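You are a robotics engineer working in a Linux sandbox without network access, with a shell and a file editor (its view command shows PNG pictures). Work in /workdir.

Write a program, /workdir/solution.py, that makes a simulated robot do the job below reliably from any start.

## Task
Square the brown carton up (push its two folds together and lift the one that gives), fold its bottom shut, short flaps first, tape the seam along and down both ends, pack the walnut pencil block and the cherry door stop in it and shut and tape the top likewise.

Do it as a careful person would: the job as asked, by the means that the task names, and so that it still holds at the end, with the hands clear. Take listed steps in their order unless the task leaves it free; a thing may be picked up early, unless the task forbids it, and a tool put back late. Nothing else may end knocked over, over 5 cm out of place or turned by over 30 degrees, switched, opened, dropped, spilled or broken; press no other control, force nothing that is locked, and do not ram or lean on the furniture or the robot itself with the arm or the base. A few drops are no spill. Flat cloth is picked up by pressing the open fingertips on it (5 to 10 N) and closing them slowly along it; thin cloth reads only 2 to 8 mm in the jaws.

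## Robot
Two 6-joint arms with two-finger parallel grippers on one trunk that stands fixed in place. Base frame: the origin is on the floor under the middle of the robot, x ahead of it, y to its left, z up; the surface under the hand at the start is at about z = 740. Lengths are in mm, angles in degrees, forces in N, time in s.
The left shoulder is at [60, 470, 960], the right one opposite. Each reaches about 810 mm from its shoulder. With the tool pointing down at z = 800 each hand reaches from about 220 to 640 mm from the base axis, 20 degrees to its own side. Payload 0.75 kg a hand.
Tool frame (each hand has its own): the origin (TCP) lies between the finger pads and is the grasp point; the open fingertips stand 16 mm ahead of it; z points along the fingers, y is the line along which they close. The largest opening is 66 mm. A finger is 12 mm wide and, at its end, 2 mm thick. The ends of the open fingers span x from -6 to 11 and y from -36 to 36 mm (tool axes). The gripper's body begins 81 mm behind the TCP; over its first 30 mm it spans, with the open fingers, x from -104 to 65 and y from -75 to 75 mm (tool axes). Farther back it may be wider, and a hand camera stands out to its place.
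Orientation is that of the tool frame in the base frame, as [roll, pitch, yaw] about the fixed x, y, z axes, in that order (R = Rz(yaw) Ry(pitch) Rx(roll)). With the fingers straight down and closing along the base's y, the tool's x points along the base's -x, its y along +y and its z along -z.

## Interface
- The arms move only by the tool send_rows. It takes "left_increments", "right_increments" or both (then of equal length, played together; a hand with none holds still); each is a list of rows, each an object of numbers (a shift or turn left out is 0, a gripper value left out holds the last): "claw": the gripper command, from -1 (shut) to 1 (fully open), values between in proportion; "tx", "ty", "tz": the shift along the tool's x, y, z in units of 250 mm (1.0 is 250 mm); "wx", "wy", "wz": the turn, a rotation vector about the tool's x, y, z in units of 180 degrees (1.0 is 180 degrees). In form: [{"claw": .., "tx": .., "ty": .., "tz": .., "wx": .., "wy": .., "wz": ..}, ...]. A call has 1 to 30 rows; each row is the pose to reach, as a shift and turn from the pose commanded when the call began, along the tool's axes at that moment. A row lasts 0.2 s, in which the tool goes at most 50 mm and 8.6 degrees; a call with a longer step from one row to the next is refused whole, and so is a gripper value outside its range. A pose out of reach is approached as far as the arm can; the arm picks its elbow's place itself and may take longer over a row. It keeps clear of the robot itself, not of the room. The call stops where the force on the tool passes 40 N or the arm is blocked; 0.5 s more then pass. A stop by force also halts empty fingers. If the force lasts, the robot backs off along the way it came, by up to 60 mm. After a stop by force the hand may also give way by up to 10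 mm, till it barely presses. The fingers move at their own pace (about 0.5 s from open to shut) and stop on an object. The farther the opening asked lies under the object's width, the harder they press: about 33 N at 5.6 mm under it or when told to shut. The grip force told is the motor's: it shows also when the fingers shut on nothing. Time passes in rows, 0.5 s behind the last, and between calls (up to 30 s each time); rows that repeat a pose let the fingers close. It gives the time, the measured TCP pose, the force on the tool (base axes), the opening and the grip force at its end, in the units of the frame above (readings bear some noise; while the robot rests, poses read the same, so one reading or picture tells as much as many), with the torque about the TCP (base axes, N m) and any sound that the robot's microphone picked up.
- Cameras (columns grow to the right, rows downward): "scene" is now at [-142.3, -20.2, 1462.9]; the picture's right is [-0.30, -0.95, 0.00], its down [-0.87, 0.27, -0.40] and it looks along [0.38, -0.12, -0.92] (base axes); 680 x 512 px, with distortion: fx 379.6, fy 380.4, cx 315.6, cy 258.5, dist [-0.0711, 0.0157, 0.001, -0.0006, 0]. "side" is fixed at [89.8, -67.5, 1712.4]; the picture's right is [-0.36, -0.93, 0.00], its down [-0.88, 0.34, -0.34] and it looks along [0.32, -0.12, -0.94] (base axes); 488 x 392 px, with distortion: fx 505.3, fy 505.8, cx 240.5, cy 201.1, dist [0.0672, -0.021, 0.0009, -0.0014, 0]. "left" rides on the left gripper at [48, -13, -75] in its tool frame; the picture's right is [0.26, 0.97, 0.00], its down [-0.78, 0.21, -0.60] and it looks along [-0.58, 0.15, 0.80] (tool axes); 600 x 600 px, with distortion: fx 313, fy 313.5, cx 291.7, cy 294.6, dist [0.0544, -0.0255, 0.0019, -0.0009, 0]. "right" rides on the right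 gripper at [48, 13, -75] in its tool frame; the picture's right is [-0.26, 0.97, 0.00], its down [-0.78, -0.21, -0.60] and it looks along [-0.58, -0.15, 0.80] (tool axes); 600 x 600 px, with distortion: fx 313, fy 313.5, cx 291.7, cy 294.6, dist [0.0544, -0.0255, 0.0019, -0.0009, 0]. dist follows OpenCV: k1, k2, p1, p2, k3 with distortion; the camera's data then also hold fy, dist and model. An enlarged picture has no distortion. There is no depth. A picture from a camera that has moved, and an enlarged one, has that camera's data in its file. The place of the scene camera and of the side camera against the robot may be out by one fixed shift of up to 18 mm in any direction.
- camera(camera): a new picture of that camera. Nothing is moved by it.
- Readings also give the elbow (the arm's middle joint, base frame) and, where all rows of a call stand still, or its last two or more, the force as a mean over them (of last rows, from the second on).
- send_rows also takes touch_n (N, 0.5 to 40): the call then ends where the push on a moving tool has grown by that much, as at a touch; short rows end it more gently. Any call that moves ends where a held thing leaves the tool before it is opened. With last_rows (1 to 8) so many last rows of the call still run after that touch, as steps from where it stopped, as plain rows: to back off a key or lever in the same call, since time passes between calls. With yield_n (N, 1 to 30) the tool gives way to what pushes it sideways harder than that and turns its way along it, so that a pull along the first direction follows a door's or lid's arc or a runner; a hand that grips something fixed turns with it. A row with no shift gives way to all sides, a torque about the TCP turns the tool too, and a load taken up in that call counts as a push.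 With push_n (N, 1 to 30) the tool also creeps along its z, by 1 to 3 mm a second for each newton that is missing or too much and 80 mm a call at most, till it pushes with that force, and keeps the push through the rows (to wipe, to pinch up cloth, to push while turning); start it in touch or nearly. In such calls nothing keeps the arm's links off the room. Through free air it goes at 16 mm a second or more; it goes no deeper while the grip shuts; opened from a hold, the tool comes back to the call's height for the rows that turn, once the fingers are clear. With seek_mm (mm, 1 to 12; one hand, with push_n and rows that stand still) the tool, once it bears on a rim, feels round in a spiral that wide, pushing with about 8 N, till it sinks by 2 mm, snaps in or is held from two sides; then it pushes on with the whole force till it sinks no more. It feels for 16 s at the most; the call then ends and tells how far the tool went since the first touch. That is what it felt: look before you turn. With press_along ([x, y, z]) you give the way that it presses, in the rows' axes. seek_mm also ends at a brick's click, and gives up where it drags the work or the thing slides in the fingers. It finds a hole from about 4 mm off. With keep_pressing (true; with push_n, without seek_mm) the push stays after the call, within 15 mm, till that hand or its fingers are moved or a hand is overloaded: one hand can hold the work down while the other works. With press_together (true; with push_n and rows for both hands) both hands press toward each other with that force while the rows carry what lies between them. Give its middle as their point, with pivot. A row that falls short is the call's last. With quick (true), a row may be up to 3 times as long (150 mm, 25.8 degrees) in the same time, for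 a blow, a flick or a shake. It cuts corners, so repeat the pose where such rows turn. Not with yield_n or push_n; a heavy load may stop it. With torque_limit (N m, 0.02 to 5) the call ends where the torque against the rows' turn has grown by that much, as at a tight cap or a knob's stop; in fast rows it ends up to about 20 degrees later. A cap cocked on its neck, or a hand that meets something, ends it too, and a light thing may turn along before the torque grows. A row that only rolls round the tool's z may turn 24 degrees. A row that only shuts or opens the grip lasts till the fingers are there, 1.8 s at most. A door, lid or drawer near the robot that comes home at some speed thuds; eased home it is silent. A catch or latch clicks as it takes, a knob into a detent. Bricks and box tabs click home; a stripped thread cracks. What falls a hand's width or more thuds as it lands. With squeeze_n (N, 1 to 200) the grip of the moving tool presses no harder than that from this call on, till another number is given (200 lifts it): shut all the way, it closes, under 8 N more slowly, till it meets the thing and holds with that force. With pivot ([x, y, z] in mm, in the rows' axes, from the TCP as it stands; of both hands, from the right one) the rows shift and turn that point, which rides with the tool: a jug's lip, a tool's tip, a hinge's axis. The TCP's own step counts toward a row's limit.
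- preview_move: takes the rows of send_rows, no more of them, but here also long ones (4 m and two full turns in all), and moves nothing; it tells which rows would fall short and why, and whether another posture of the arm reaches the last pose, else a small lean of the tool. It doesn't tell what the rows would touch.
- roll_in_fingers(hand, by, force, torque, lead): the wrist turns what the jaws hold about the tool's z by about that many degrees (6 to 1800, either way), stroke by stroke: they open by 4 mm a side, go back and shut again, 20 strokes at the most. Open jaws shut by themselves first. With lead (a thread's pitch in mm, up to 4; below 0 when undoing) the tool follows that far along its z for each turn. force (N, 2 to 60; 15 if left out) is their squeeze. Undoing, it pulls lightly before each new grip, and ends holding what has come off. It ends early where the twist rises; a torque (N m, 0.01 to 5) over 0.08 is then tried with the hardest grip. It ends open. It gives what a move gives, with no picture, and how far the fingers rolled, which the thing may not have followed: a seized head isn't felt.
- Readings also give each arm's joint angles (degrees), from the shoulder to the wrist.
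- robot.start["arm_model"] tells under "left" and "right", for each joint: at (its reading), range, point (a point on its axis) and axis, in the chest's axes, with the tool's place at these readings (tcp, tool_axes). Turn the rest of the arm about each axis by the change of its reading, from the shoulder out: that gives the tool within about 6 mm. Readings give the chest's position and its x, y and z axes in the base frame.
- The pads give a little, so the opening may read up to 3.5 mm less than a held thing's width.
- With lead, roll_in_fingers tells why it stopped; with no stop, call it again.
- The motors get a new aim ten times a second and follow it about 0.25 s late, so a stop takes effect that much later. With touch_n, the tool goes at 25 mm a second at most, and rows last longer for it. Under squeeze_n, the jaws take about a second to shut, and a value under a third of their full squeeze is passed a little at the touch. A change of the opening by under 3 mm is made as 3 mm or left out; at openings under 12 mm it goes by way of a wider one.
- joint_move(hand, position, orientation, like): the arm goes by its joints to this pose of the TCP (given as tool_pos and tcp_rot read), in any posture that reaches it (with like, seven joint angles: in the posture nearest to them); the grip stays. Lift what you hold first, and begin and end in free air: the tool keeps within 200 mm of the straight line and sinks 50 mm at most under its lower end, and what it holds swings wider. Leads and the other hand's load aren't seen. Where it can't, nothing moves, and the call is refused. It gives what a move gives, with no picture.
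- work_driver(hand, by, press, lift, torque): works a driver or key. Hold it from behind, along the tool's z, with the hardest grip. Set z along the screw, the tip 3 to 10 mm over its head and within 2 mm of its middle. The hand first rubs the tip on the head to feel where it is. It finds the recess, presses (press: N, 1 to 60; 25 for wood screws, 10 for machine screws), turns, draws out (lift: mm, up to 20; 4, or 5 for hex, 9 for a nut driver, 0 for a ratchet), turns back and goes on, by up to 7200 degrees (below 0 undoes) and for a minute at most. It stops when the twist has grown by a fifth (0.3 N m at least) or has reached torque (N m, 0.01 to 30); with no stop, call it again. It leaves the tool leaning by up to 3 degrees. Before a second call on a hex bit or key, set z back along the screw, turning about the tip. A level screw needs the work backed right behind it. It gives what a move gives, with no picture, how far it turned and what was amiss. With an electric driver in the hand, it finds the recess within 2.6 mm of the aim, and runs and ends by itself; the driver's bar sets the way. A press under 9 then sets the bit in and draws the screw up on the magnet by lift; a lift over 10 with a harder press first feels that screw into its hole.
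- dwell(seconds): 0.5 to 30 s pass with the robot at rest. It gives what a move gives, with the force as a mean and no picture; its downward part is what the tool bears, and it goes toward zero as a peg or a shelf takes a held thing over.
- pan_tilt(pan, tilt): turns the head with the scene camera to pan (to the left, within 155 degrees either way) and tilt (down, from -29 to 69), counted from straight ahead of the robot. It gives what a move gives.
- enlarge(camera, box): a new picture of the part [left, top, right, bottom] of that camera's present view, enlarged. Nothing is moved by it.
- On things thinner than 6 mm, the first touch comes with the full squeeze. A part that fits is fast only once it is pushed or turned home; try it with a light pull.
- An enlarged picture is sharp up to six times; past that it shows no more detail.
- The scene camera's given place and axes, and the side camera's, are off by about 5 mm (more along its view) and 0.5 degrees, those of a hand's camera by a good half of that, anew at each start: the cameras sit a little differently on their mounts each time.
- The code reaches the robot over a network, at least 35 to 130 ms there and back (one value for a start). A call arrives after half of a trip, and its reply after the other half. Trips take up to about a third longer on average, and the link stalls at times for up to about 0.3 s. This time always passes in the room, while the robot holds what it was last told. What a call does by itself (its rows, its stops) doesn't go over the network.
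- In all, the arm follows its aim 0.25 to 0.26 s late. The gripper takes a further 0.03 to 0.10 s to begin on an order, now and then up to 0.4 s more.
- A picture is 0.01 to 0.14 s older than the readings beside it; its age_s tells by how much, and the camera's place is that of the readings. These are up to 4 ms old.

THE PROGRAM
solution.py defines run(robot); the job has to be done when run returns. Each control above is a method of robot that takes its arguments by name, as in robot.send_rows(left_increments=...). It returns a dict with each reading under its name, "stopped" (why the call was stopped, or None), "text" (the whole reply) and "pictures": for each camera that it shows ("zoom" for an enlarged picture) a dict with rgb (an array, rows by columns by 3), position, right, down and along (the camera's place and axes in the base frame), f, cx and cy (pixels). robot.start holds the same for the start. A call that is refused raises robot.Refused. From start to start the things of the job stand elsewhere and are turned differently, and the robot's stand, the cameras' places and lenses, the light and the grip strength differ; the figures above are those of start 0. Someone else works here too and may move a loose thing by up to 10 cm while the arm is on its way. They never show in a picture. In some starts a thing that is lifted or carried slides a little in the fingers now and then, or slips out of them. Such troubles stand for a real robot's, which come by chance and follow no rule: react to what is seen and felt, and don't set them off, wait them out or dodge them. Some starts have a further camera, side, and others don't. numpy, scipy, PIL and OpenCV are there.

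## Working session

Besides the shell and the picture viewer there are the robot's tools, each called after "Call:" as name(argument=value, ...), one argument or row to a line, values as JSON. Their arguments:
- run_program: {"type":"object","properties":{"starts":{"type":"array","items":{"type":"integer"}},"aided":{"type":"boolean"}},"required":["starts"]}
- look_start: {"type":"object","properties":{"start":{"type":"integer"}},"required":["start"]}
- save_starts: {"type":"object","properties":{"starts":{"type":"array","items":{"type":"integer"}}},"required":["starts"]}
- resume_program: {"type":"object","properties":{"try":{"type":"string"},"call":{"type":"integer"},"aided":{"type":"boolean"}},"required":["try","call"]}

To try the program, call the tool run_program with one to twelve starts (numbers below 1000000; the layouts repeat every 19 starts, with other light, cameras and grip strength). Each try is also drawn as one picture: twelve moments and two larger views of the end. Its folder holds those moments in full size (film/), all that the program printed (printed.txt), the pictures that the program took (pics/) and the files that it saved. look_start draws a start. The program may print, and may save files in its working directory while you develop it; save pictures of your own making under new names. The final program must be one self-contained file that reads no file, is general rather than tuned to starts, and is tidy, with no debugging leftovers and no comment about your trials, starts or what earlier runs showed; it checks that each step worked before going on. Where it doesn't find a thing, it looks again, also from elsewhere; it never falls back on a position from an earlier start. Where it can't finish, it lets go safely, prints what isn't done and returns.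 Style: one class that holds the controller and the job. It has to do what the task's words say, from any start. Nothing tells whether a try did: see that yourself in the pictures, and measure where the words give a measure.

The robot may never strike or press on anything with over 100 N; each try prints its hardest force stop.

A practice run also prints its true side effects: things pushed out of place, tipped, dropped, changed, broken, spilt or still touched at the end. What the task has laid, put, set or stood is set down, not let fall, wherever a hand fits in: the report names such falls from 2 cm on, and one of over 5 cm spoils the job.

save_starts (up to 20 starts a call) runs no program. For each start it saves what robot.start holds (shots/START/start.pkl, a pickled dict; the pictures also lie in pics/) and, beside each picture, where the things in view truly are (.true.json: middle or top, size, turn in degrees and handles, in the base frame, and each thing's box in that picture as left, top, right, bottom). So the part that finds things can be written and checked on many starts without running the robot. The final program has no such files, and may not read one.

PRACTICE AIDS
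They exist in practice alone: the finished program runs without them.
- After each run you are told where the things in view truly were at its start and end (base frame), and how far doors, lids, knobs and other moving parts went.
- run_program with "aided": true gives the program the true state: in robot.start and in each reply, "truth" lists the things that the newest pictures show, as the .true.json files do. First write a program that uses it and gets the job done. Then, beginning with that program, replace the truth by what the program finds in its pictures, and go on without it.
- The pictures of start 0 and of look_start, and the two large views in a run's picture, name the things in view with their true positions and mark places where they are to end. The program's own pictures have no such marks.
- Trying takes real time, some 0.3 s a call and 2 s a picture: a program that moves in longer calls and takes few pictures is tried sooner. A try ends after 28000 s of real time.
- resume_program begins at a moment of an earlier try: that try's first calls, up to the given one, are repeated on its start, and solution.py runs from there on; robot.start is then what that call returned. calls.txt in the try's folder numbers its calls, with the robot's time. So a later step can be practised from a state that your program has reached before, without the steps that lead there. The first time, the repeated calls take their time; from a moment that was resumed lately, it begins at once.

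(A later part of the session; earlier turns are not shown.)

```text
  962 see carton 0.60 at [410,-147,793] yaw -94 bends [89,90,90,91,90,90,90,90,90] true [89,?,?,?,?,?,?,?,90] err [1,0,1] [1,1,1]
  964 tape right True [57,59,55,58,-2,0,-1,1]
== 18_0 check_seam call 965 t 2215 cpu 192
  966 see carton 0.60 at [410,-147,793] yaw -93 bends [89,90,90,91,90,90,90,90,90] true [89,90,90,90,90,90,90,90,90] err [1,0,1] [1,1,1]
  967 tape scene True [52,57,52,57,0,1,-1,0]
  968 see carton 0.60 at [410,-147,793] yaw -93 bends [89,90,90,91,90,90,90,90,90] true [89,?,?,?,?,?,?,?,90] err [1,0,1] [1,1,1]
  969 tape scene True [35,50,35,51,-1,1,-1,0]



....................................................................................................................................................................................................................................................................................................................................................................................................................................................................................................................................................................................................................................................................................................................................................................................................................................................................................................................................................................................................................................................................................................................................................................................................................................................................................................................................................

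== end at (99, 0) call 969 t 2215

start 160: the program ran to its end; ended at 2147 s after 919 calls; force stops 0; side effects: none; picture: runs/114_start160/film.png
truly, at the start (base frame, mm): brown carton middle [433.0, -178.0, 742.0], turned -96.0 degrees; walnut pencil block middle [540.0, 187.0, 759.0], turned -60.0 degrees; brown carton inside top [389.0, -173.0, 818.0], turned -96.0 degrees; cherry door stop middle [377.0, 154.0, 757.0], turned -57.0 degrees; brown carton left bottom flap middle [352.0, -139.0, 748.0], turned to 0.0 degrees (shut 90.0, open 0.0); brown carton front bottom flap middle [345.0, -169.0, 742.0], turned to 0.0 degrees (shut 90.0, open 0.0); brown carton left wall middle [436.0, -148.0, 748.0], turned to 2.0 degrees (shut 90.0, open 0.0); brown carton back bottom flap middle [330.0, -318.0, 751.0], turned to 0.0 degrees (shut 90.0, open 0.0); brown carton back wall middle [418.0, -327.0, 751.0], turned to 178.0 degrees (shut 90.0, open 0.0); brown carton left top flap middle [521.0, -156.0, 748.0], turned to 0.0 degrees (shut 90.0, open 0.0); brown carton front top flap middle [521.0, -187.0, 742.0], turned to 0.0 degrees (shut 90.0, open 0.0); brown carton back top flap middle [506.0, -336.0, 751.0], turned to 0.0 degrees (shut 90.0, open 0.0)
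truly, at the end (base frame, mm): brown carton middle [492.0, -153.0, 792.0], turned -93.0 degrees; walnut pencil block middle [409.0, -111.0, 769.0], turned 1.0 degrees; brown carton inside top [416.0, -148.0, 748.0], turned -93.0 degrees; cherry door stop middle [403.0, -173.0, 763.0], turned -4.0 degrees; red tape gun middle [459.0, -496.0, 769.0], turned 0.0 degrees; blue buffing cloth middle [651.0, 355.0, 758.0], its own corners [[542.0, 326.0, 741.0], [650.0, 352.0, 741.0], [771.0, 422.0, 741.0], [674.0, 291.0, 741.0]], 26% lying open; brown carton right wall middle [410.0, -257.0, 792.0], turned to 88.5 degrees (shut 90.0, open 0.0); brown carton right top flap middle [411.0, -219.0, 839.0], turned to 90.0 degrees (shut 90.0, open 0.0); brown carton left wall middle [421.0, -43.0, 792.0], turned to 88.5 degrees (shut 90.0, open 0.0)
truly, parts that move: brown carton left bottom flap turns from 90 (shut) to 0 (open) degrees: 0 at the start, 0 to 136.8 on the way, 89.7 at the end; brown carton front bottom flap turns from 90 (shut) to 0 (open) degrees: 0 at the start, -3.7 to 90.3 on the way, 90 at the end; brown carton left wall turns from 90 (shut) to 0 (open) degrees: 2 at the start, 2 to 134.4 on the way, 88.5 at the end; brown carton back bottom flap turns from 90 (shut) to 0 (open) degrees: 0 at the start, -14.6 to 90.3 on the way, 90 at the end; brown carton back wall turns from 90 (shut) to 0 (open) degrees: 178 at the start, 45.6 to 178 on the way, 91.5 at the end; brown carton left top flap turns from 90 (shut) to 0 (open) degrees: 0 at the start, 0 to 127.9 on the way, 90 at the end; brown carton front top flap turns from 90 (shut) to 0 (open) degrees: 0 at the start, -0.9 to 90.3 on the way, 90.3 at the end; brown carton back top flap turns from 90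 (shut) to 0 (open) degrees: 0 at the start, -13.9 to 90.3 on the way, 90.3 at the end
]
    887 heard: rip
    889 heard: rip
    890 heard: rip, snap, rip
    892 heard: snap
  898 see carton 0.63 at [409,-146,792] yaw -92 bends [88,90,90,90,90,90,90,90,90] true [88,90,90,?,90,90,90,90,90] err [-7,4,0] [-7,5,0]
  899 tape scene True [35,52,38,51,0,1,-1,0]
== 17_0 return_gun call 899 t 2104 cpu 183
  901 held 0.68 at [404,-402,964] yaw 87 err [-1,4,-5] 1 tilt 89/89 in tool [-5,7,111] [6,-93,-3] pivot 87 across -2 dip 71 roller [405,-404,815]
  911 see tape gun 0.67 at [456,-490,768] yaw 1 err [-3,6,-1] 1 tilt 0/0
== 17_1 mend_tail call 911 t 2134 cpu 186
  912 see carton 0.63 at [409,-145,792] yaw -92 bends [88,90,90,90,90,90,90,90,90] true [88,?,?,?,?,?,?,?,90] err [-7,4,0] [-7,5,0]
  914 tape right True [58,60,55,59,-2,0,-1,2]
== 18_0 check_seam call 915 t 2146 cpu 187
  916 see carton 0.63 at [409,-146,792] yaw -92 bends [88,90,90,90,90,90,90,90,90] true [88,90,90,90,90,90,90,90,90] err [-7,4,0] [-7,5,0]
  917 tape scene True [54,59,55,60,-1,1,-1,0]
  918 see carton 0.63 at [409,-146,792] yaw -92 bends [88,90,90,90,90,90,90,90,90] true [88,?,?,?,?,?,?,?,90] err [-7,4,0] [-7,5,0]
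  919 tape scene True [34,51,36,51,-1,1,-1,1]



....................................................................................................................................................................................................................................................................................................................................................................................................................................................................................................................................................................................................................................................................................................................................................................................................................................................................................................................................................................................................................................................................................................................................................................................................................................................................................................................................................

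== end at (99, 0) call 919 t 2146

start 161: the program ran to its end; ended at 2010 s after 908 calls; force stops 0; side effects: none; picture: runs/114_start161/film.png
truly, at the start (base frame, mm): brown carton middle [478.0, -9.0, 742.0], turned -113.0 degrees; walnut pencil block middle [533.0, 277.0, 759.0], turned 61.0 degrees; brown carton inside top [437.0, 9.0, 818.0], turned -113.0 degrees; cherry door stop middle [430.0, 298.0, 757.0], turned -73.0 degrees; brown carton back bottom flap middle [337.0, -112.0, 751.0], turned to 0.0 degrees (shut 90.0, open 0.0); brown carton right bottom flap middle [329.0, -141.0, 744.0], turned to -0.0 degrees (shut 90.0, open 0.0); brown carton front bottom flap middle [397.0, 26.0, 742.0], turned to 0.0 degrees (shut 90.0, open 0.0); brown carton back wall middle [419.0, -147.0, 751.0], turned to 178.0 degrees (shut 90.0, open 0.0); brown carton left bottom flap middle [412.0, 52.0, 748.0], turned to 0.0 degrees (shut 90.0, open 0.0); brown carton left wall middle [490.0, 19.0, 748.0], turned to 2.0 degrees (shut 90.0, open 0.0); brown carton back top flap middle [501.0, -182.0, 751.0], turned to 0.0 degrees (shut 90.0, open 0.0); brown carton front top flap middle [560.0, -44.0, 742.0], turned to 0.0 degrees (shut 90.0, open 0.0); brown carton left top flap middle [568.0, -15.0, 748.0], turned to 0.0 degrees (shut 90.0, open 0.0)
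truly, at the end (base frame, mm): brown carton middle [437.0, -152.0, 792.0], turned -95.0 degrees; walnut pencil block middle [354.0, -129.0, 765.0], turned -7.0 degrees; brown carton inside top [360.0, -145.0, 748.0], turned -95.0 degrees; cherry door stop middle [351.0, -173.0, 763.0], turned -5.0 degrees; red tape gun middle [538.0, -424.0, 769.0], turned 23.0 degrees; brown carton right wall middle [351.0, -254.0, 792.0], turned to 88.6 degrees (shut 90.0, open 0.0); brown carton right top flap middle [354.0, -215.0, 839.0], turned to 90.0 degrees (shut 90.0, open 0.0); brown carton left wall middle [368.0, -41.0, 792.0], turned to 88.6 degrees (shut 90.0, open 0.0)
truly, parts that move: brown carton back bottom flap turns from 90 (shut) to 0 (open) degrees: 0 at the start, -13.9 to 90.4 on the way, 90 at the end; brown carton right bottom flap turns from 90 (shut) to 0 (open) degrees: -0 at the start, -0 to 137.3 on the way, 89.7 at the end; brown carton front bottom flap turns from 90 (shut) to 0 (open) degrees: 0 at the start, -3.6 to 90.3 on the way, 90 at the end; brown carton back wall turns from 90 (shut) to 0 (open) degrees: 178 at the start, 46.3 to 178 on the way, 91.4 at the end; brown carton left bottom flap turns from 90 (shut) to 0 (open) degrees: 0 at the start, 0 to 137.2 on the way, 89.7 at the end; brown carton left wall turns from 90 (shut) to 0 (open) degrees: 2 at the start, 2 to 133.7 on the way, 88.6 at the end; brown carton back top flap turns from 90 (shut) to 0 (open) degrees: 0 at the start, -13.8 to 90.3 on the way, 90.3 at the end; brown carton front top flap turns from 90 (shut) to 0 (open) degrees: 0 at the start, -1.9 to 90.3 on the way, 90.3 at the end
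ip 7 roller [360,-269,836]
    878 heard: rip
    879 heard: rip, snap, rip
    881 heard: snap
  887 see carton 0.62 at [359,-146,792] yaw -95 bends [88,90,90,90,90,90,90,90,90] true [89,90,90,?,90,90,90,90,90] err [1,1,0] [-1,2,0]
  888 tape scene True [41,52,40,52,0,1,-2,0]
== 17_0 return_gun call 888 t 1968 cpu 187
  890 held 0.65 at [344,-403,968] yaw 82 err [1,2,-3] -1 tilt 88/88 in tool [-1,13,106] [3,-93,-1] pivot 86 across 1 dip 68 roller [348,-398,819]
  900 see tape gun 0.64 at [538,-422,768] yaw 22 err [0,2,-1] 0 tilt 0/0
== 17_1 mend_tail call 900 t 1997 cpu 190
  901 see carton 0.63 at [359,-146,792] yaw -95 bends [88,90,90,90,90,90,90,90,90] true [89,?,?,?,?,?,?,?,90] err [1,1,0] [-1,2,0]
  903 tape right True [59,65,61,64,-1,0,0,2]
== 18_0 check_seam call 904 t 2010 cpu 191
  905 see carton 0.63 at [359,-146,792] yaw -95 bends [88,90,90,90,90,90,90,90,90] true [89,90,90,90,90,90,90,90,90] err [1,1,0] [-1,2,0]
  906 tape scene True [53,61,54,61,-1,0,-1,0]
  907 see carton 0.63 at [359,-146,792] yaw -94 bends [88,90,90,90,90,90,90,90,90] true [89,?,?,?,?,?,?,?,90] err [0,1,0] [-1,2,0]
  908 tape scene True [40,54,40,52,0,1,-1,1]



....................................................................................................................................................................................................................................................................................................................................................................................................................................................................................................................................................................................................................................................................................................................................................................................................................................................................................................................................................................................................................................................................................................................................................................................................................................................................................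................................................................

== end at (99, 0) call 908 t 2010

start 162: the program ran to its end; ended at 2037 s after 929 calls; force stops 0; side effects: none; picture: runs/114_start162/film.png
truly, at the start (base frame, mm): brown carton middle [396.0, -148.0, 742.0], turned -96.0 degrees; walnut pencil block middle [483.0, 112.0, 759.0], turned 60.0 degrees; brown carton inside top [351.0, -143.0, 818.0], turned -96.0 degrees; cherry door stop middle [347.0, 109.0, 757.0], turned 14.0 degrees; brown carton back top flap middle [469.0, -306.0, 751.0], turned to 0.0 degrees (shut 90.0, open 0.0); red tape gun middle [428.0, -499.0, 769.0], turned -1.0 degrees; brown carton back wall middle [381.0, -297.0, 751.0], turned to 178.0 degrees (shut 90.0, open 0.0); brown carton left bottom flap middle [314.0, -109.0, 748.0], turned to 0.0 degrees (shut 90.0, open 0.0); brown carton left wall middle [399.0, -118.0, 748.0], turned to 2.0 degrees (shut 90.0, open 0.0); brown carton front bottom flap middle [307.0, -139.0, 742.0], turned to 0.0 degrees (shut 90.0, open 0.0); brown carton back bottom flap middle [293.0, -288.0, 751.0], turned to 0.0 degrees (shut 90.0, open 0.0); brown carton left top flap middle [483.0, -126.0, 748.0], turned to 0.0 degrees (shut 90.0, open 0.0); brown carton front top flap middle [484.0, -156.0, 742.0], turned to 0.0 degrees (shut 90.0, open 0.0); carton leaflet middle [714.0, -190.0, 873.0], turned -99.0 degrees
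truly, at the end (base frame, mm): brown carton middle [482.0, -150.0, 792.0], turned -91.0 degrees; walnut pencil block middle [396.0, -128.0, 765.0], turned 170.0 degrees; brown carton inside top [405.0, -148.0, 748.0], turned -91.0 degrees; cherry door stop middle [394.0, -173.0, 763.0], turned -4.0 degrees; red tape gun middle [423.0, -487.0, 769.0], turned 6.0 degrees; blue buffing cloth middle [601.0, 355.0, 758.0], its own corners [[492.0, 326.0, 741.0], [600.0, 352.0, 741.0], [721.0, 422.0, 741.0], [624.0, 291.0, 741.0]], 26% lying open; brown carton right wall middle [403.0, -256.0, 792.0], turned to 89.2 degrees (shut 90.0, open 0.0); brown carton right top flap middle [403.0, -218.0, 839.0], turned to 90.0 degrees (shut 90.0, open 0.0); brown carton left wall middle [407.0, -43.0, 792.0], turned to 89.2 degrees (shut 90.0, open 0.0)
truly, parts that move: brown carton back top flap turns from 90 (shut) to 0 (open) degrees: 0 at the start, -11.3 to 90.3 on the way, 90.3 at the end; brown carton back wall turns from 90 (shut) to 0 (open) degrees: 178 at the start, 45.4 to 178 on the way, 90.8 at the end; brown carton left bottom flap turns from 90 (shut) to 0 (open) degrees: 0 at the start, 0 to 137.5 on the way, 89.7 at the end; brown carton left wall turns from 90 (shut) to 0 (open) degrees: 2 at the start, 2 to 134.6 on the way, 89.2 at the end; brown carton front bottom flap turns from 90 (shut) to 0 (open) degrees: 0 at the start, -1.6 to 90.4 on the way, 90 at the end; brown carton back bottom flap turns from 90 (shut) to 0 (open) degrees: 0 at the start, -12.3 to 90.4 on the way, 90 at the end; brown carton left top flap turns from 90 (shut) to 0 (open) degrees: 0 at the start, 0 to 134.2 on the way, 90 at the end; brown carton front top flap turns from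 90 (shut) to 0 (open) degrees: 0 at the start, -2 to 90.3 on the way, 90.3 at the end
on 0.61 at [410,-146,792] yaw -91 bends [89,90,90,90,90,90,90,90,90] true [89,90,90,?,90,90,90,90,90] err [6,4,-1] [5,3,0]
  909 tape scene True [37,50,38,53,0,1,-1,0]
== 17_0 return_gun call 909 t 1998 cpu 188
  911 held 0.69 at [412,-391,968] yaw 87 err [10,4,-5] 1 tilt 89/88 in tool [-3,6,110] [6,-92,-4] pivot 88 across -1 dip 71 roller [414,-395,819]
  921 see tape gun 0.69 at [429,-482,767] yaw 6 err [6,5,-2] 0 tilt 0/0
== 17_1 mend_tail call 921 t 2025 cpu 191
  922 see carton 0.61 at [410,-146,792] yaw -91 bends [89,90,90,90,90,90,90,90,90] true [89,?,?,?,?,?,?,?,90] err [6,4,-1] [5,3,0]
  924 tape right True [58,59,57,59,-2,1,-1,0]
== 18_0 check_seam call 925 t 2036 cpu 191
  926 see carton 0.61 at [410,-146,792] yaw -91 bends [89,90,90,90,90,90,90,90,90] true [89,90,90,90,90,90,90,90,90] err [5,4,0] [5,3,0]
  927 tape scene True [53,59,54,60,-1,1,-1,1]
  928 see carton 0.61 at [410,-146,792] yaw -91 bends [89,90,90,90,90,90,90,90,90] true [89,?,?,?,?,?,?,?,90] err [5,4,0] [5,3,0]
  929 tape scene True [35,52,35,53,0,1,-1,0]



.............................................................................................................................................................................................................................................................................................................................................................................................................................................................................................................................................................................................................................................................................................................................................................................................................................................................................................................................................................................................................................................................................................................................................................................................................................................................................................................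.......................................
!! 536 12_0 the door stop is no longer where it was pack:1999 hand_over:1893 pick:1633 [89,90,90,90,90,1,-1,0,0]
== end at (99, 0) call 929 t 2036

start 163: the program ran to its end; ended at 2169 s after 985 calls; force stops 0; side effects: none; picture: runs/114_start163/film.png
truly, at the start (base frame, mm): brown carton middle [343.0, -165.0, 742.0], turned -82.0 degrees; walnut pencil block middle [503.0, 279.0, 759.0], turned 158.0 degrees; brown carton inside top [299.0, -172.0, 818.0], turned -82.0 degrees; cherry door stop middle [378.0, 283.0, 757.0], turned -92.0 degrees; brown carton left bottom flap middle [254.0, -148.0, 748.0], turned to 0.0 degrees (shut 90.0, open 0.0); brown carton left wall middle [338.0, -136.0, 748.0], turned to 2.0 degrees (shut 90.0, open 0.0); brown carton front bottom flap middle [255.0, -178.0, 742.0], turned to 0.0 degrees (shut 90.0, open 0.0); brown carton left top flap middle [422.0, -123.0, 748.0], turned to 0.0 degrees (shut 90.0, open 0.0); brown carton front top flap middle [431.0, -152.0, 742.0], turned to 0.0 degrees (shut 90.0, open 0.0); brown carton back bottom flap middle [277.0, -327.0, 751.0], turned to 0.0 degrees (shut 90.0, open 0.0); brown carton back wall middle [364.0, -314.0, 751.0], turned to 178.0 degrees (shut 90.0, open 0.0); brown carton back top flap middle [452.0, -301.0, 751.0], turned to 0.0 degrees (shut 90.0, open 0.0)
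truly, at the end (base frame, mm): brown carton middle [486.0, -145.0, 792.0], turned -91.0 degrees; walnut pencil block middle [402.0, -121.0, 765.0], turned 178.0 degrees; brown carton inside top [410.0, -143.0, 748.0], turned -91.0 degrees; cherry door stop middle [406.0, -168.0, 763.0], turned -3.0 degrees; red tape gun middle [461.0, -455.0, 769.0], turned 5.0 degrees; brown carton right wall middle [407.0, -250.0, 792.0], turned to 89.5 degrees (shut 90.0, open 0.0); brown carton right top flap middle [408.0, -212.0, 839.0], turned to 90.0 degrees (shut 90.0, open 0.0); blue buffing cloth middle [651.0, 455.0, 758.0], its own corners [[542.0, 426.0, 741.0], [650.0, 452.0, 741.0], [771.0, 522.0, 741.0], [674.0, 391.0, 741.0]], 26% lying open; brown carton left wall middle [412.0, -37.0, 792.0], turned to 89.5 degrees (shut 90.0, open 0.0)
truly, parts that move: brown carton left bottom flap turns from 90 (shut) to 0 (open) degrees: 0 at the start, 0 to 137.3 on the way, 89.7 at the end; brown carton left wall turns from 90 (shut) to 0 (open) degrees: 2 at the start, 2 to 134.6 on the way, 89.5 at the end; brown carton front bottom flap turns from 90 (shut) to 0 (open) degrees: 0 at the start, 0 to 90.4 on the way, 90 at the end; brown carton left top flap turns from 90 (shut) to 0 (open) degrees: 0 at the start, -1.9 to 132.4 on the way, 90 at the end; brown carton front top flap turns from 90 (shut) to 0 (open) degrees: 0 at the start, -2.4 to 90.3 on the way, 90.3 at the end; brown carton back bottom flap turns from 90 (shut) to 0 (open) degrees: 0 at the start, -12.9 to 90.4 on the way, 90 at the end; brown carton back wall turns from 90 (shut) to 0 (open) degrees: 178 at the start, 45.4 to 178 on the way, 90.5 at the end; brown carton back top flap turns from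 90 (shut) to 0 (open) degrees: 0 at the start, -13.3 to 90.3 on the way, 90.3 at the end
0,90,90,90] err [1,-3,2] [-1,-3,2]
  965 tape scene True [27,48,30,49,-2,1,0,1]
== 17_0 return_gun call 965 t 2126 cpu 215
  967 held 0.65 at [405,-400,964] yaw 84 err [-1,-4,-1] 0 tilt 88/88 in tool [0,6,103] [5,-92,-4] pivot 87 across 0 dip 71 roller [408,-403,814]
  977 see tape gun 0.62 at [461,-459,768] yaw 5 err [0,-4,-1] 0 tilt 0/0
== 17_1 mend_tail call 977 t 2156 cpu 219
  978 see carton 0.62 at [409,-147,794] yaw -91 bends [89,90,90,91,90,90,90,90,90] true [90,?,?,?,?,?,?,?,90] err [1,-3,1] [-1,-3,2]
  980 tape right True [58,61,57,61,-2,1,-2,1]
== 18_0 check_seam call 981 t 2168 cpu 219
  982 see carton 0.62 at [409,-147,794] yaw -91 bends [89,90,90,91,90,90,90,90,90] true [90,90,90,90,90,90,90,90,90] err [1,-3,1] [-1,-3,2]
  983 tape scene True [47,59,50,61,-1,1,-1,1]
  984 see carton 0.62 at [409,-147,794] yaw -91 bends [89,90,90,91,90,90,90,90,90] true [90,?,?,?,?,?,?,?,90] err [1,-3,1] [-1,-3,2]
  985 tape scene True [27,47,28,45,0,1,-1,1]



....................................................................................................................................................................................................................................................................................................................................................................................................................................................................................................................................................................................................................................................................................................................................................................................................................................................................................................................................................................................................................................................................................................................................................................................................................................................................................................................................................
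!! 313 7_2 the long flaps spring open shut_long_flaps:1579 [90,60,36,88,88,1,0,0,0]
!! 571 12_0 the door stop is no longer where it was pack:1999 hand_over:1893 pick:1633 [90,?,?,?,90,?,?,0,0]
== end at (99, 0) call 985 t 2168
```

```bash
cd /workdir; cat src/p5.py
```

```text
    # ------------------------------------------------------------ squaring the carton

    def survey(self):
        self.call('pan_tilt', pan=-12, tilt=52)
        self.park()
        self.view('scene')
        for name in SEARCH:
            self.find(name)
        self.find_table_edge()

    def expect(self, angles):
        self.things['carton'] = bent(self.things['carton'], angles)

    def fold_way(self, hand, carton):
        """A hand's poses above, beside and at its fold of the flat carton, with its tips on the table."""
        along, floor = carton['pose'][1][:, 0], carton['pose'][0] * LEVEL + TABLE * UP
        if hand == 'left':
            out = -along
            poses = [tip_at(floor - (LONG + 3) * along, pointing(heading(along) + skew, 52, roll))
                     for skew in (10, -10, 28, -28, 42) for roll in (-90, 90)]
        else:
            out = along
            poses = [tip_at(floor + (LONG + 2 * SHORT + 3 + 17 * sin(dip) * .65) * along, pointing(heading(along) + 160, dip), 11)
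                     for dip in (56, 66)]
        return self.choose(hand, ([shifted(pose, 12 * out + 35 * UP), shifted(pose, 12 * out), pose] for pose in poses),
                           ('carton', 'table', 'arm'), 0)

    def squaring_ease(self, flat, least=0.):
        """How much room a flat carton has for the hands and for leaning over, up to 1; 0 if no more than the least."""
        merit = distance([skin(boxes_of(bent(flat, {0: shear}))) for shear in (FLAT, 145)], self.thing_boxes('carton')).min() / 25
        for hand in HANDS:
            way = merit > least and self.fold_way(hand, flat)
            merit = min(merit, self.ease(hand, way, ('carton', 'table', 'arm'), 0)) if way else 0.
        return merit if merit > least else 0.

    def squaring_place(self):
        """The best pose for the flat carton."""
        best, chosen = 0., None
        for x, y in sorted(itertools.product((370, 395, 420), range(-235, 0, 15)), key=lambda at: math.dist(at, (395, -100))):
            flat = lying('carton', x, y, -90)
            merit = self.squaring_ease(flat, best + .1)
            if merit:
                best, chosen = merit, flat['pose']
        if not chosen:
            raise RuntimeError('there is no room to square the carton')
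        return chosen

    def sliding_route(self, thing, goal):
        """The poses by which a thing slides to a goal, well clear of the others."""
        middle, others = middle_of(thing), self.thing_boxes(thing['name']) + [BASE_PLATE]
        turn, shift = turn_of(goal[1] @ thing['pose'][1].T), middle_of(dict(thing, pose=goal)) - middle
        cloud = (skin(boxes_of(thing), 25) - thing['pose'][0]) @ thing['pose'][1]
        routes = [[shifted(swung(thing['pose'], middle, turned * turn), shift * [ahead, aside, 0])
                   for ahead, aside, turned in np.vstack([np.linspace((0, 0, 0), via, 5), np.linspace(via, (1, 1, 1), 5)[1:]])]
                  for via in itertools.product((.5, 0, 1), repeat=3)]
        return max(routes, key=lambda route: np.round(np.log(np.maximum(
            distance([cloud @ R.T + p for p, R in route], others, 30.), 1)).sum()))

    def drag(self, goal):
        """Slide the flat carton under the shut fingertips; with the right hand alone if the left can't reach it."""
        carton = self.things['carton']

        def way(hand, route, along):
            tips = [(p + along * R[:, 0]) * LEVEL + (TABLE + 3 * CARD) * UP for p, R in route]
            tips = [tips[0] + 45 * UP] + tips + [tips[-1] + 45 * UP]
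            return self.choose(hand, ([tip_at(tip, pointing(-np.sign(SHOULDER[hand][1]) * bearing, dip), 11) for tip in tips]
                                      for dip in (62, 50, 40) for bearing in (70, 50, 90)), ('carton', 'table', 'arm'), 0)

        route = self.sliding_route(carton, goal)
        ways = {'left': way('left', route, -60), 'right': way('right', route, 155)}
        if not all(ways.values()):
            shift = middle_of(dict(carton, pose=goal)) - middle_of(carton)
            ways = {'right': way('right', self.sliding_route(carton, shifted(carton['pose'], shift)), SHORT)}
        if not all(ways.values()):
            raise RuntimeError('the carton is out of reach')
        for hand in ways:
            self.travel(hand, ways[hand][0], 0)
        self.still_there('carton', 8)
        self.move(10, **{hand: ways[hand][1] for hand in ways})
        felt = self.press(**dict.fromkeys(ways, -11 * UP))
        self.move(12, **{hand: [shifted(pose, felt[hand]) for pose in ways[hand][2:-1]] for hand in ways})
        for _ in range(2):  # the soft arms trail behind
            self.nudge(6, **{hand: np.clip(self.tip(hand, ways[hand][-2]) - self.tip(hand, self.pose(hand)), -15, 15) * LEVEL for hand in ways})
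        self.things['carton'] = dict(carton, pose=(goal if len(ways) > 1 else shifted(carton['pose'], shift)))
        self.relax(**{hand: ways[hand][-1] for hand in ways})
        self.park()

    def bring_near(self):
        """Bring the flat carton to where both hands reach its folds."""
        for name in SEARCH:
            self.find(name)
        goal = self.squaring_place()
        for attempt in range(5):
            carton = self.find('carton', shift=12., turn=6.)
            off = self.steps(carton['pose'], goal, 15, 5)
            if off == 1 or off == 2 and attempt > 1 and self.squaring_ease(carton, .8 - .15 * attempt):
                return
            if attempt and not self.calibrated.issuperset(HANDS):
                self.calibrate(4)
            self.drag(goal)
        raise RuntimeError('the carton does not slide into place')

    def pop_open(self):
        """Push the flat carton's folds together and lift the one that gives."""
        if self.find('carton', folds=12.)['bends'][0] > 12:
            return
        if not self.squaring_ease(self.things['carton'], .1):
            self.bring_near()
        along, ways = self.things['carton']['pose'][1][:, 0], {hand: self.fold_way(hand, self.things['carton']) for hand in HANDS}
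        if not all(ways.values()):
            raise RuntimeError('the folds are out of reach')
        for hand in HANDS:
            self.travel(hand, ways[hand][0], 0)
        self.still_there('carton', 4)
        self.move(8, **{hand: ways[hand][1] for hand in HANDS})
        self.press(left=-7 * UP, right=-7 * UP)
        floor = {hand: self.tip(hand, self.pose(hand))[2] for hand in HANDS}

        def skimming(hand, height, share):
            place, R = between(*ways[hand][1:], share)
            return place * LEVEL + (self.aim(hand)[0][2] + .8 * (floor[hand] + height - self.tip(hand, self.pose(hand))[2])) * UP, R

        for heights in ((1.5, 1.5), (1.5, 3.5), (3.5, .5)):
            self.relax(4, **{hand: shifted(self.aim(hand), 4 * UP) for hand in HANDS})
            for share in (0, .2, .4, 1):
                self.move(4, **{hand: skimming(hand, height, share) for hand, height in zip(HANDS, heights)})
            start = self.aim('right')
            for force, lift in ((12, 0), (18, 9), (24, 17), (26, 26)):
                push = force * unit(360 * along + lift * UP)
                self.move(3, {'left': push, 'right': -push}, left=self.aim('left'), right=shifted(start, lift * UP))
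            flat = self.things['carton']
            self.expect({0: 13})
            if self.see('carton', folds=8.) and self.things['carton']['bends'][0] > 10:
                break
            self.things['carton'] = flat
            self.move(3, {'left': 8 * along, 'right': -8 * along}, left=self.aim('left'), right=start)
        else:
            raise RuntimeError('no fold of the carton gives')

        def lifted(shear):
            return shifted(start, 2 * SHORT * ((cos(shear) - 1) * along + sin(shear) * UP) - 3 * UP)

        for shear, force in ((25, 15), (38, 9), (52, 5), (66, 2)):
            self.move(8, {'left': force * along, 'right': -force * along}, left=self.aim('left'), right=lifted(shear))
        self.bear(left=0 * along)
        self.relax(8, right=[lifted(shear) for shear in (55, 45, 35, 25)] + [shifted(lifted(22), 25 * along + up * UP) for up in (0, 70)])
        self.expect({0: 22})
        # The left fingertips may be wedged in the fold; opening frees them
        self.move(4, opening={'left': 10.}, left=shifted(self.pose('left'), 3 * UP))
        self.grip(left=10.)
        self.move(4, left=shifted(self.aim('left'), 4 * UP - 16 * along))
        self.grip(left=0.)

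    def unbrace(self, along):
        """Take the left hand from the lying carton's foot; the right one's pressure must keep it there."""
        brace = self.aim('left')
        self.see('carton', folds=5.)
        self.relax(4, left=shifted(brace, 6 * UP - 18 * along))
        self.still_there('carton', 6, folds=5.)
        # Straight up, the hand's camera would catch in the carton's mouth
        self.move(15, left=[shifted(brace, up * UP - out * along - far * brace[1][:, 2]) for out, far, up in ((26, 55, 8), (45, 70, 60))])
        self.park('left')

    def lean_over(self, seconds):
        """Take the lying carton's upper right fold between the right hand's open fingers, and hold its walls
        leaning the other way for a while, so that the folds take a set."""
        carton, peak = self.things['carton'], 134.
        (origin, R), shear = carton['pose'], carton['bends'][0]
        along, braced = R[:, 0], shear < 70

        def at(angle, above=0., back=0., axes=None):
            axes = way[0][1] if axes is None else axes
            inset = 17 + min(9, (13.6 * cos(angle) - CARD) / sin(angle)) - back
            tip = origin + (LONG + 2 * SHORT * cos(angle) - inset) * along + (2 * SHORT * sin(angle) + CARD + above) * UP
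            return tip_at(tip, axes, sideways=12 * np.sign(axes[2, 1]))

        way = self.choose('right', ([at(shear, 45, 50, axes)] + [at(angle, 0, 0, axes) for angle in np.linspace(shear, peak, 5)]
                                    for skew in (170, 155, 185) for roll in (-90, 90)
                                    for axes in [pointing(heading(along) + skew, 45, roll)]), ('carton', 'arm'), 24)
        brace = braced and self.fold_way('left', carton)
        if not way or brace is None:
            raise RuntimeError('the walls are out of reach')
        if braced and self.steps(self.aim('left'), brace[1], 20, 20) > 1:
            self.travel('left', brace[0], 0)
        self.travel('right', way[0], 24)
        self.still_there('carton')
        if braced:
            self.move(6, left=brace[1])
            self.relax(4, left=shifted(brace[2], self.press(left=-5 * UP)['left'] + UP))
        self.move(10, right=at(shear, 6, 40))
        self.settle('right')
        self.move(6, right=[at(shear, 6, 12), at(shear)])
        for angle, force, duck in ((shear + 10, 10, 0), (55, 7, 4.5), (72, 6, 4.5), (95, 5, 0)) if braced else ():
            push, left = force * unit(2 * (LONG + SHORT * cos(angle)) * along + 2 * SHORT * sin(angle) * UP), self.aim('left')
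            self.move(6, {'left': push * LEVEL - 4 * UP, 'right': -push}, right=at(max(angle, shear + 10)),
                      left=swung(left, self.tip('left', left), duck * unit(np.cross(left[1][:, 2], UP))))
        self.expect({0: 92})
        self.bear(right=-3 * along - 20 * UP)
        if braced:
            self.unbrace(along)
        self.move(6, {'right': -12 * UP}, right=[at(98), at(106)])
        self.move(8, {'right': -5 * UP}, right=[at(angle) for angle in np.linspace(106, peak, 5)[1:]])
        self.call('dwell', seconds=seconds)
        self.move(8, {'right': 0 * UP}, right=[at(angle, up, up) for angle, up in zip(np.linspace(peak, 90, 5), (0, 4, 8, 12, 20))])
        self.move(15, right=at(90, 60, 60))

    def square(self):
        """Bend the opened carton's folds until it stays square."""
        for attempt in range(7):
            shear = self.find('carton', folds=12., shift=12.)['bends'][0]
            if shear > 89 - attempt:
                self.squared = True
                return self.park()
            if shear < 12:
                raise RuntimeError('the carton has fallen flat')
            self.lean_over(float(np.clip((90 - shear) / 2, 1, 4 + attempt)))
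        raise RuntimeError('the carton does not stay square')

    # ------------------------------------------------------------ turning the carton

    def free_spot(self, wanted, radius, *spared):
        """The place on the table nearest to the wanted one that has so much room around it."""
        shifts = np.array([(x, y, 0) for x in range(-40, 41, 10) for y in range(-100, 101, 10)])
        room = distance((wanted + shifts)[:, None] + np.outer([TABLE + 15, TABLE + 35], UP), self.thing_boxes(*spared), radius)
        return wanted + shifts[np.argmin(norm(shifts * [1.5, 1, 0]) - 6 * room)]

    def standing_place(self):
        return self.free_spot(np.array([395., -150., 0.]), 160., 'carton')

    def stand_up(self):
        """Pinch the lying carton's upper near flap, lift it till it hangs, and set it down with that mouth up."""
        carton = self.find('carton', folds=2.)
        if abs(carton['pose'][1][2, 1]) > .7:
            return
        ahead = unit(carton['pose'][1][:, 1] * np.sign(carton['pose'][1][0, 1]) * LEVEL)
        left, corners = np.cross(UP, ahead), np.vstack(corners_of(carton))
        grip = max((pose[0] for pose in part_poses(carton)[4:]), key=lambda hinge: hinge @ (UP - ahead)) - 42 * ahead
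        depth, axes = ((corners - grip) @ ahead).max(), frame(cos(22) * ahead + sin(22) * left, -left)
        upright = spin(-heading(ahead) * UP) @ spin(90 * left)
        end = (self.standing_place() + upright @ (grip - middle_of(carton))) * LEVEL + (TABLE + depth) * UP

        def at(tilt, share, height):
            return tip_at((grip + share * (end - grip)) * LEVEL + height * UP, spin(-share * heading(ahead) * UP) @ spin(tilt * left) @ axes)

        start = at(22, 0, grip[2] - 6)
        self.travel('right', shifted(start, 6 * UP - 65 * ahead), FULL_OPENING)
        self.still_there('carton')
        self.move(12, right=start)
        self.move(4, opening={'right': 0.}, right=at(22, 0, grip[2] + 10))
        self.grasp('right', .8, 8)
        self.move(14, right=[at(tilt, share, TABLE + 14 + depth * sin(tilt) + 156 * cos(tilt))
                             for tilt, share in ((22, 0), (35, .25), (50, .5), (70, .8), (90, 1))])
        self.move(5, right=at(90, 1, end[2] - 2))
        self.things['carton'] = dict(carton, pose=(end + upright @ (carton['pose'][0] - grip), upright @ carton['pose'][1]))
        self.grip(right=40.)
        self.nudge(15, right=-75 * self.aim('right')[1][:, 2])
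        self.park()
        if abs(self.find('carton', shift=15., turn=6., folds=4.)['pose'][1][2, 1]) < .7:
            raise RuntimeError('the carton does not stand')

    def swivel(self, bearing, place):
        """Turn and shift the shut carton on the table, stroke by stroke, between the two hands' shut fingertips."""
        for stroke in range(8):
            carton = self.find('carton', shift=12., turn=8.)
            middle, now = middle_of(carton), heading(carton['pose'][1][:, 0])
            left_over, shift = wrap(bearing - now - 60) + 60, (place - middle) * LEVEL
            if abs(left_over) < 6 and norm(shift) < max(20, 11 * stroke):
                return self.park()
            strokes = [(start, np.clip(start + 1.15 * left_over, least, most), (LONG, SHORT)[k % 2] + CARD)
                       for least, most in ((45, 152), (55, 142), (55, 130)) for k in range(4) for start in [(now + 90 * k) % 360] if 35 < start < 160]
            for start, end, half in sorted(strokes, key=lambda s: .05 * abs(s[0] - 100) - (s[1] - s[0]) * np.sign(left_over)):
                def at(hand, dip, share, gap, height):
                    angle, side = start + share * (end - start), np.sign(SHOULDER[hand][1])
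                    axes = pointing(-72 + .45 * (angle - 108) if hand == 'left' else 50 + .55 * (angle - 50), dip)
                    return tip_at(middle + share * shift + side * (half + gap) * toward(angle) + height * UP, axes, -6)

                stages = [(0, 24, 70), (0, 20, 8), *((k / 8, 0, 8) for k in range(9)), (1, 20, 8), (1, 30, 80)]
                ways = {hand: self.choose(hand, ([at(hand, dip, *stage) for stage in stages] for dip in dips), ('carton', 'arm'), 0)
                        for hand, dips in zip(HANDS, ((49, 54, 59), (42, 48)))}
                if all(ways.values()):
                    break
            else:
                raise RuntimeError('the carton cannot be turned here')
            for hand in HANDS:
                self.travel(hand, ways[hand][0], 0)
            self.still_there('carton', 8)
            self.move(12, **{hand: ways[hand][1:3] for hand in HANDS})
            self.bear(left=-7 * toward(start), right=7 * toward(start))
            for first, push in ((3, 7 * toward((start + end) / 2)), (7, 7 * toward(end))):
                self.move(8, {'left': -push, 'right': push}, **{hand: ways[hand][first:first + 4] for hand in HANDS})
            self.things['carton'] = dict(carton, pose=shifted(swung(carton['pose'], middle, .87 * (end - start) * UP), shift))
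            self.relax(15, **{hand: ways[hand][-2:] for hand in HANDS})
        raise RuntimeError('the carton does not turn')

    def roll_over(self):
        """Lift the carton between the shut fingertips, beside the tape, and lay it on its side with its mouth to the robot."""
        carton = self.find('carton', shift=12., turn=6.)
        if carton['pose'][1][2, 1] > -.7:
            return
        middle, flaps = middle_of(carton), mouth(carton)
        left, end = flaps['left']['out'], self.standing_place() + (TABLE + SHORT + CARD) * UP
        top = (middle + end) / 2 * LEVEL + (TABLE + 165) * UP
        stages = [(middle + share * (top - middle), tilt) for share, tilt in ((0, 0), (.5, 0), (.6, 8), (.8, 18), (1, 35), (1, 55))]
        stages += [(top + share * (end - top), tilt) for share, tilt in ((.2, 70), (.45, 82), (.6, 90), (1, 90))]

        def at(hand, axes, place, tilt, gap=0.):
            out, turn = np.sign(SHOULDER[hand][1]) * left, spin(tilt * left)
            point = place + (LONG + CARD + gap) * out + 48 * turn @ flaps['near']['out']
            return touching(point, out, turn @ axes)

        def carried(place, tilt):
            return dict(carton, pose=shifted(swung(carton['pose'], middle, tilt * left), place - middle))

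        # The fingertips only hold if they meet the walls nearly square
        slants = [size * (cos(dip) * flaps['far']['out'] - sin(dip) * UP) for size in (.27, .34) for dip in (45, 30, 60)]
        ways = {hand: self.choose(hand, ([at(hand, axes, middle + 30 * UP, 0, 35), at(hand, axes, middle, 0, 20)]
                                         + [at(hand, axes, *stage) for stage in stages]
                                         + [at(hand, axes, end, 90, 22), at(hand, axes, end + 50 * UP, 90, 40)]
                                         for slant in slants for roll in (0, 180, 40, -40, 140, -140)
                                         for axes in [frame(slant - np.sign(SHOULDER[hand][1]) * left, slant) @ spin(roll * UP)]),
                                  ('carton', 'arm'), 0) for hand in HANDS}
        if not all(ways.values()):
            raise RuntimeError('the carton cannot be rolled over here')
        for hand in HANDS:
            self.travel(hand, ways[hand][0], 0)
        self.still_there('carton')
        self.move(10, **{hand: ways[hand][1:3] for hand in HANDS})
        self.bear(left=-17 * left, right=17 * left)
        self.move(8, **{hand: ways[hand][3] for hand in HANDS})
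        self.things['carton'] = carried(*stages[1])
        if not self.see('carton', resting=False, lift=10., tilt=3.) or middle_of(self.things['carton'])[2] < middle[2] + 8:
            self.move(8, **{hand: ways[hand][2] for hand in HANDS})
            self.things['carton'] = carton
            raise RuntimeError('the carton does not come up')
        self.move(10, **{hand: ways[hand][4:-2] for hand in HANDS})
        self.things['carton'] = carried(end, 90)
        self.relax(10, **{hand: ways[hand][-2:] for hand in HANDS})
        self.park()
        if self.find('carton', shift=15., turn=6.)['pose'][1][2, 1] < -.7:
            raise RuntimeError('the carton did not roll over')
```

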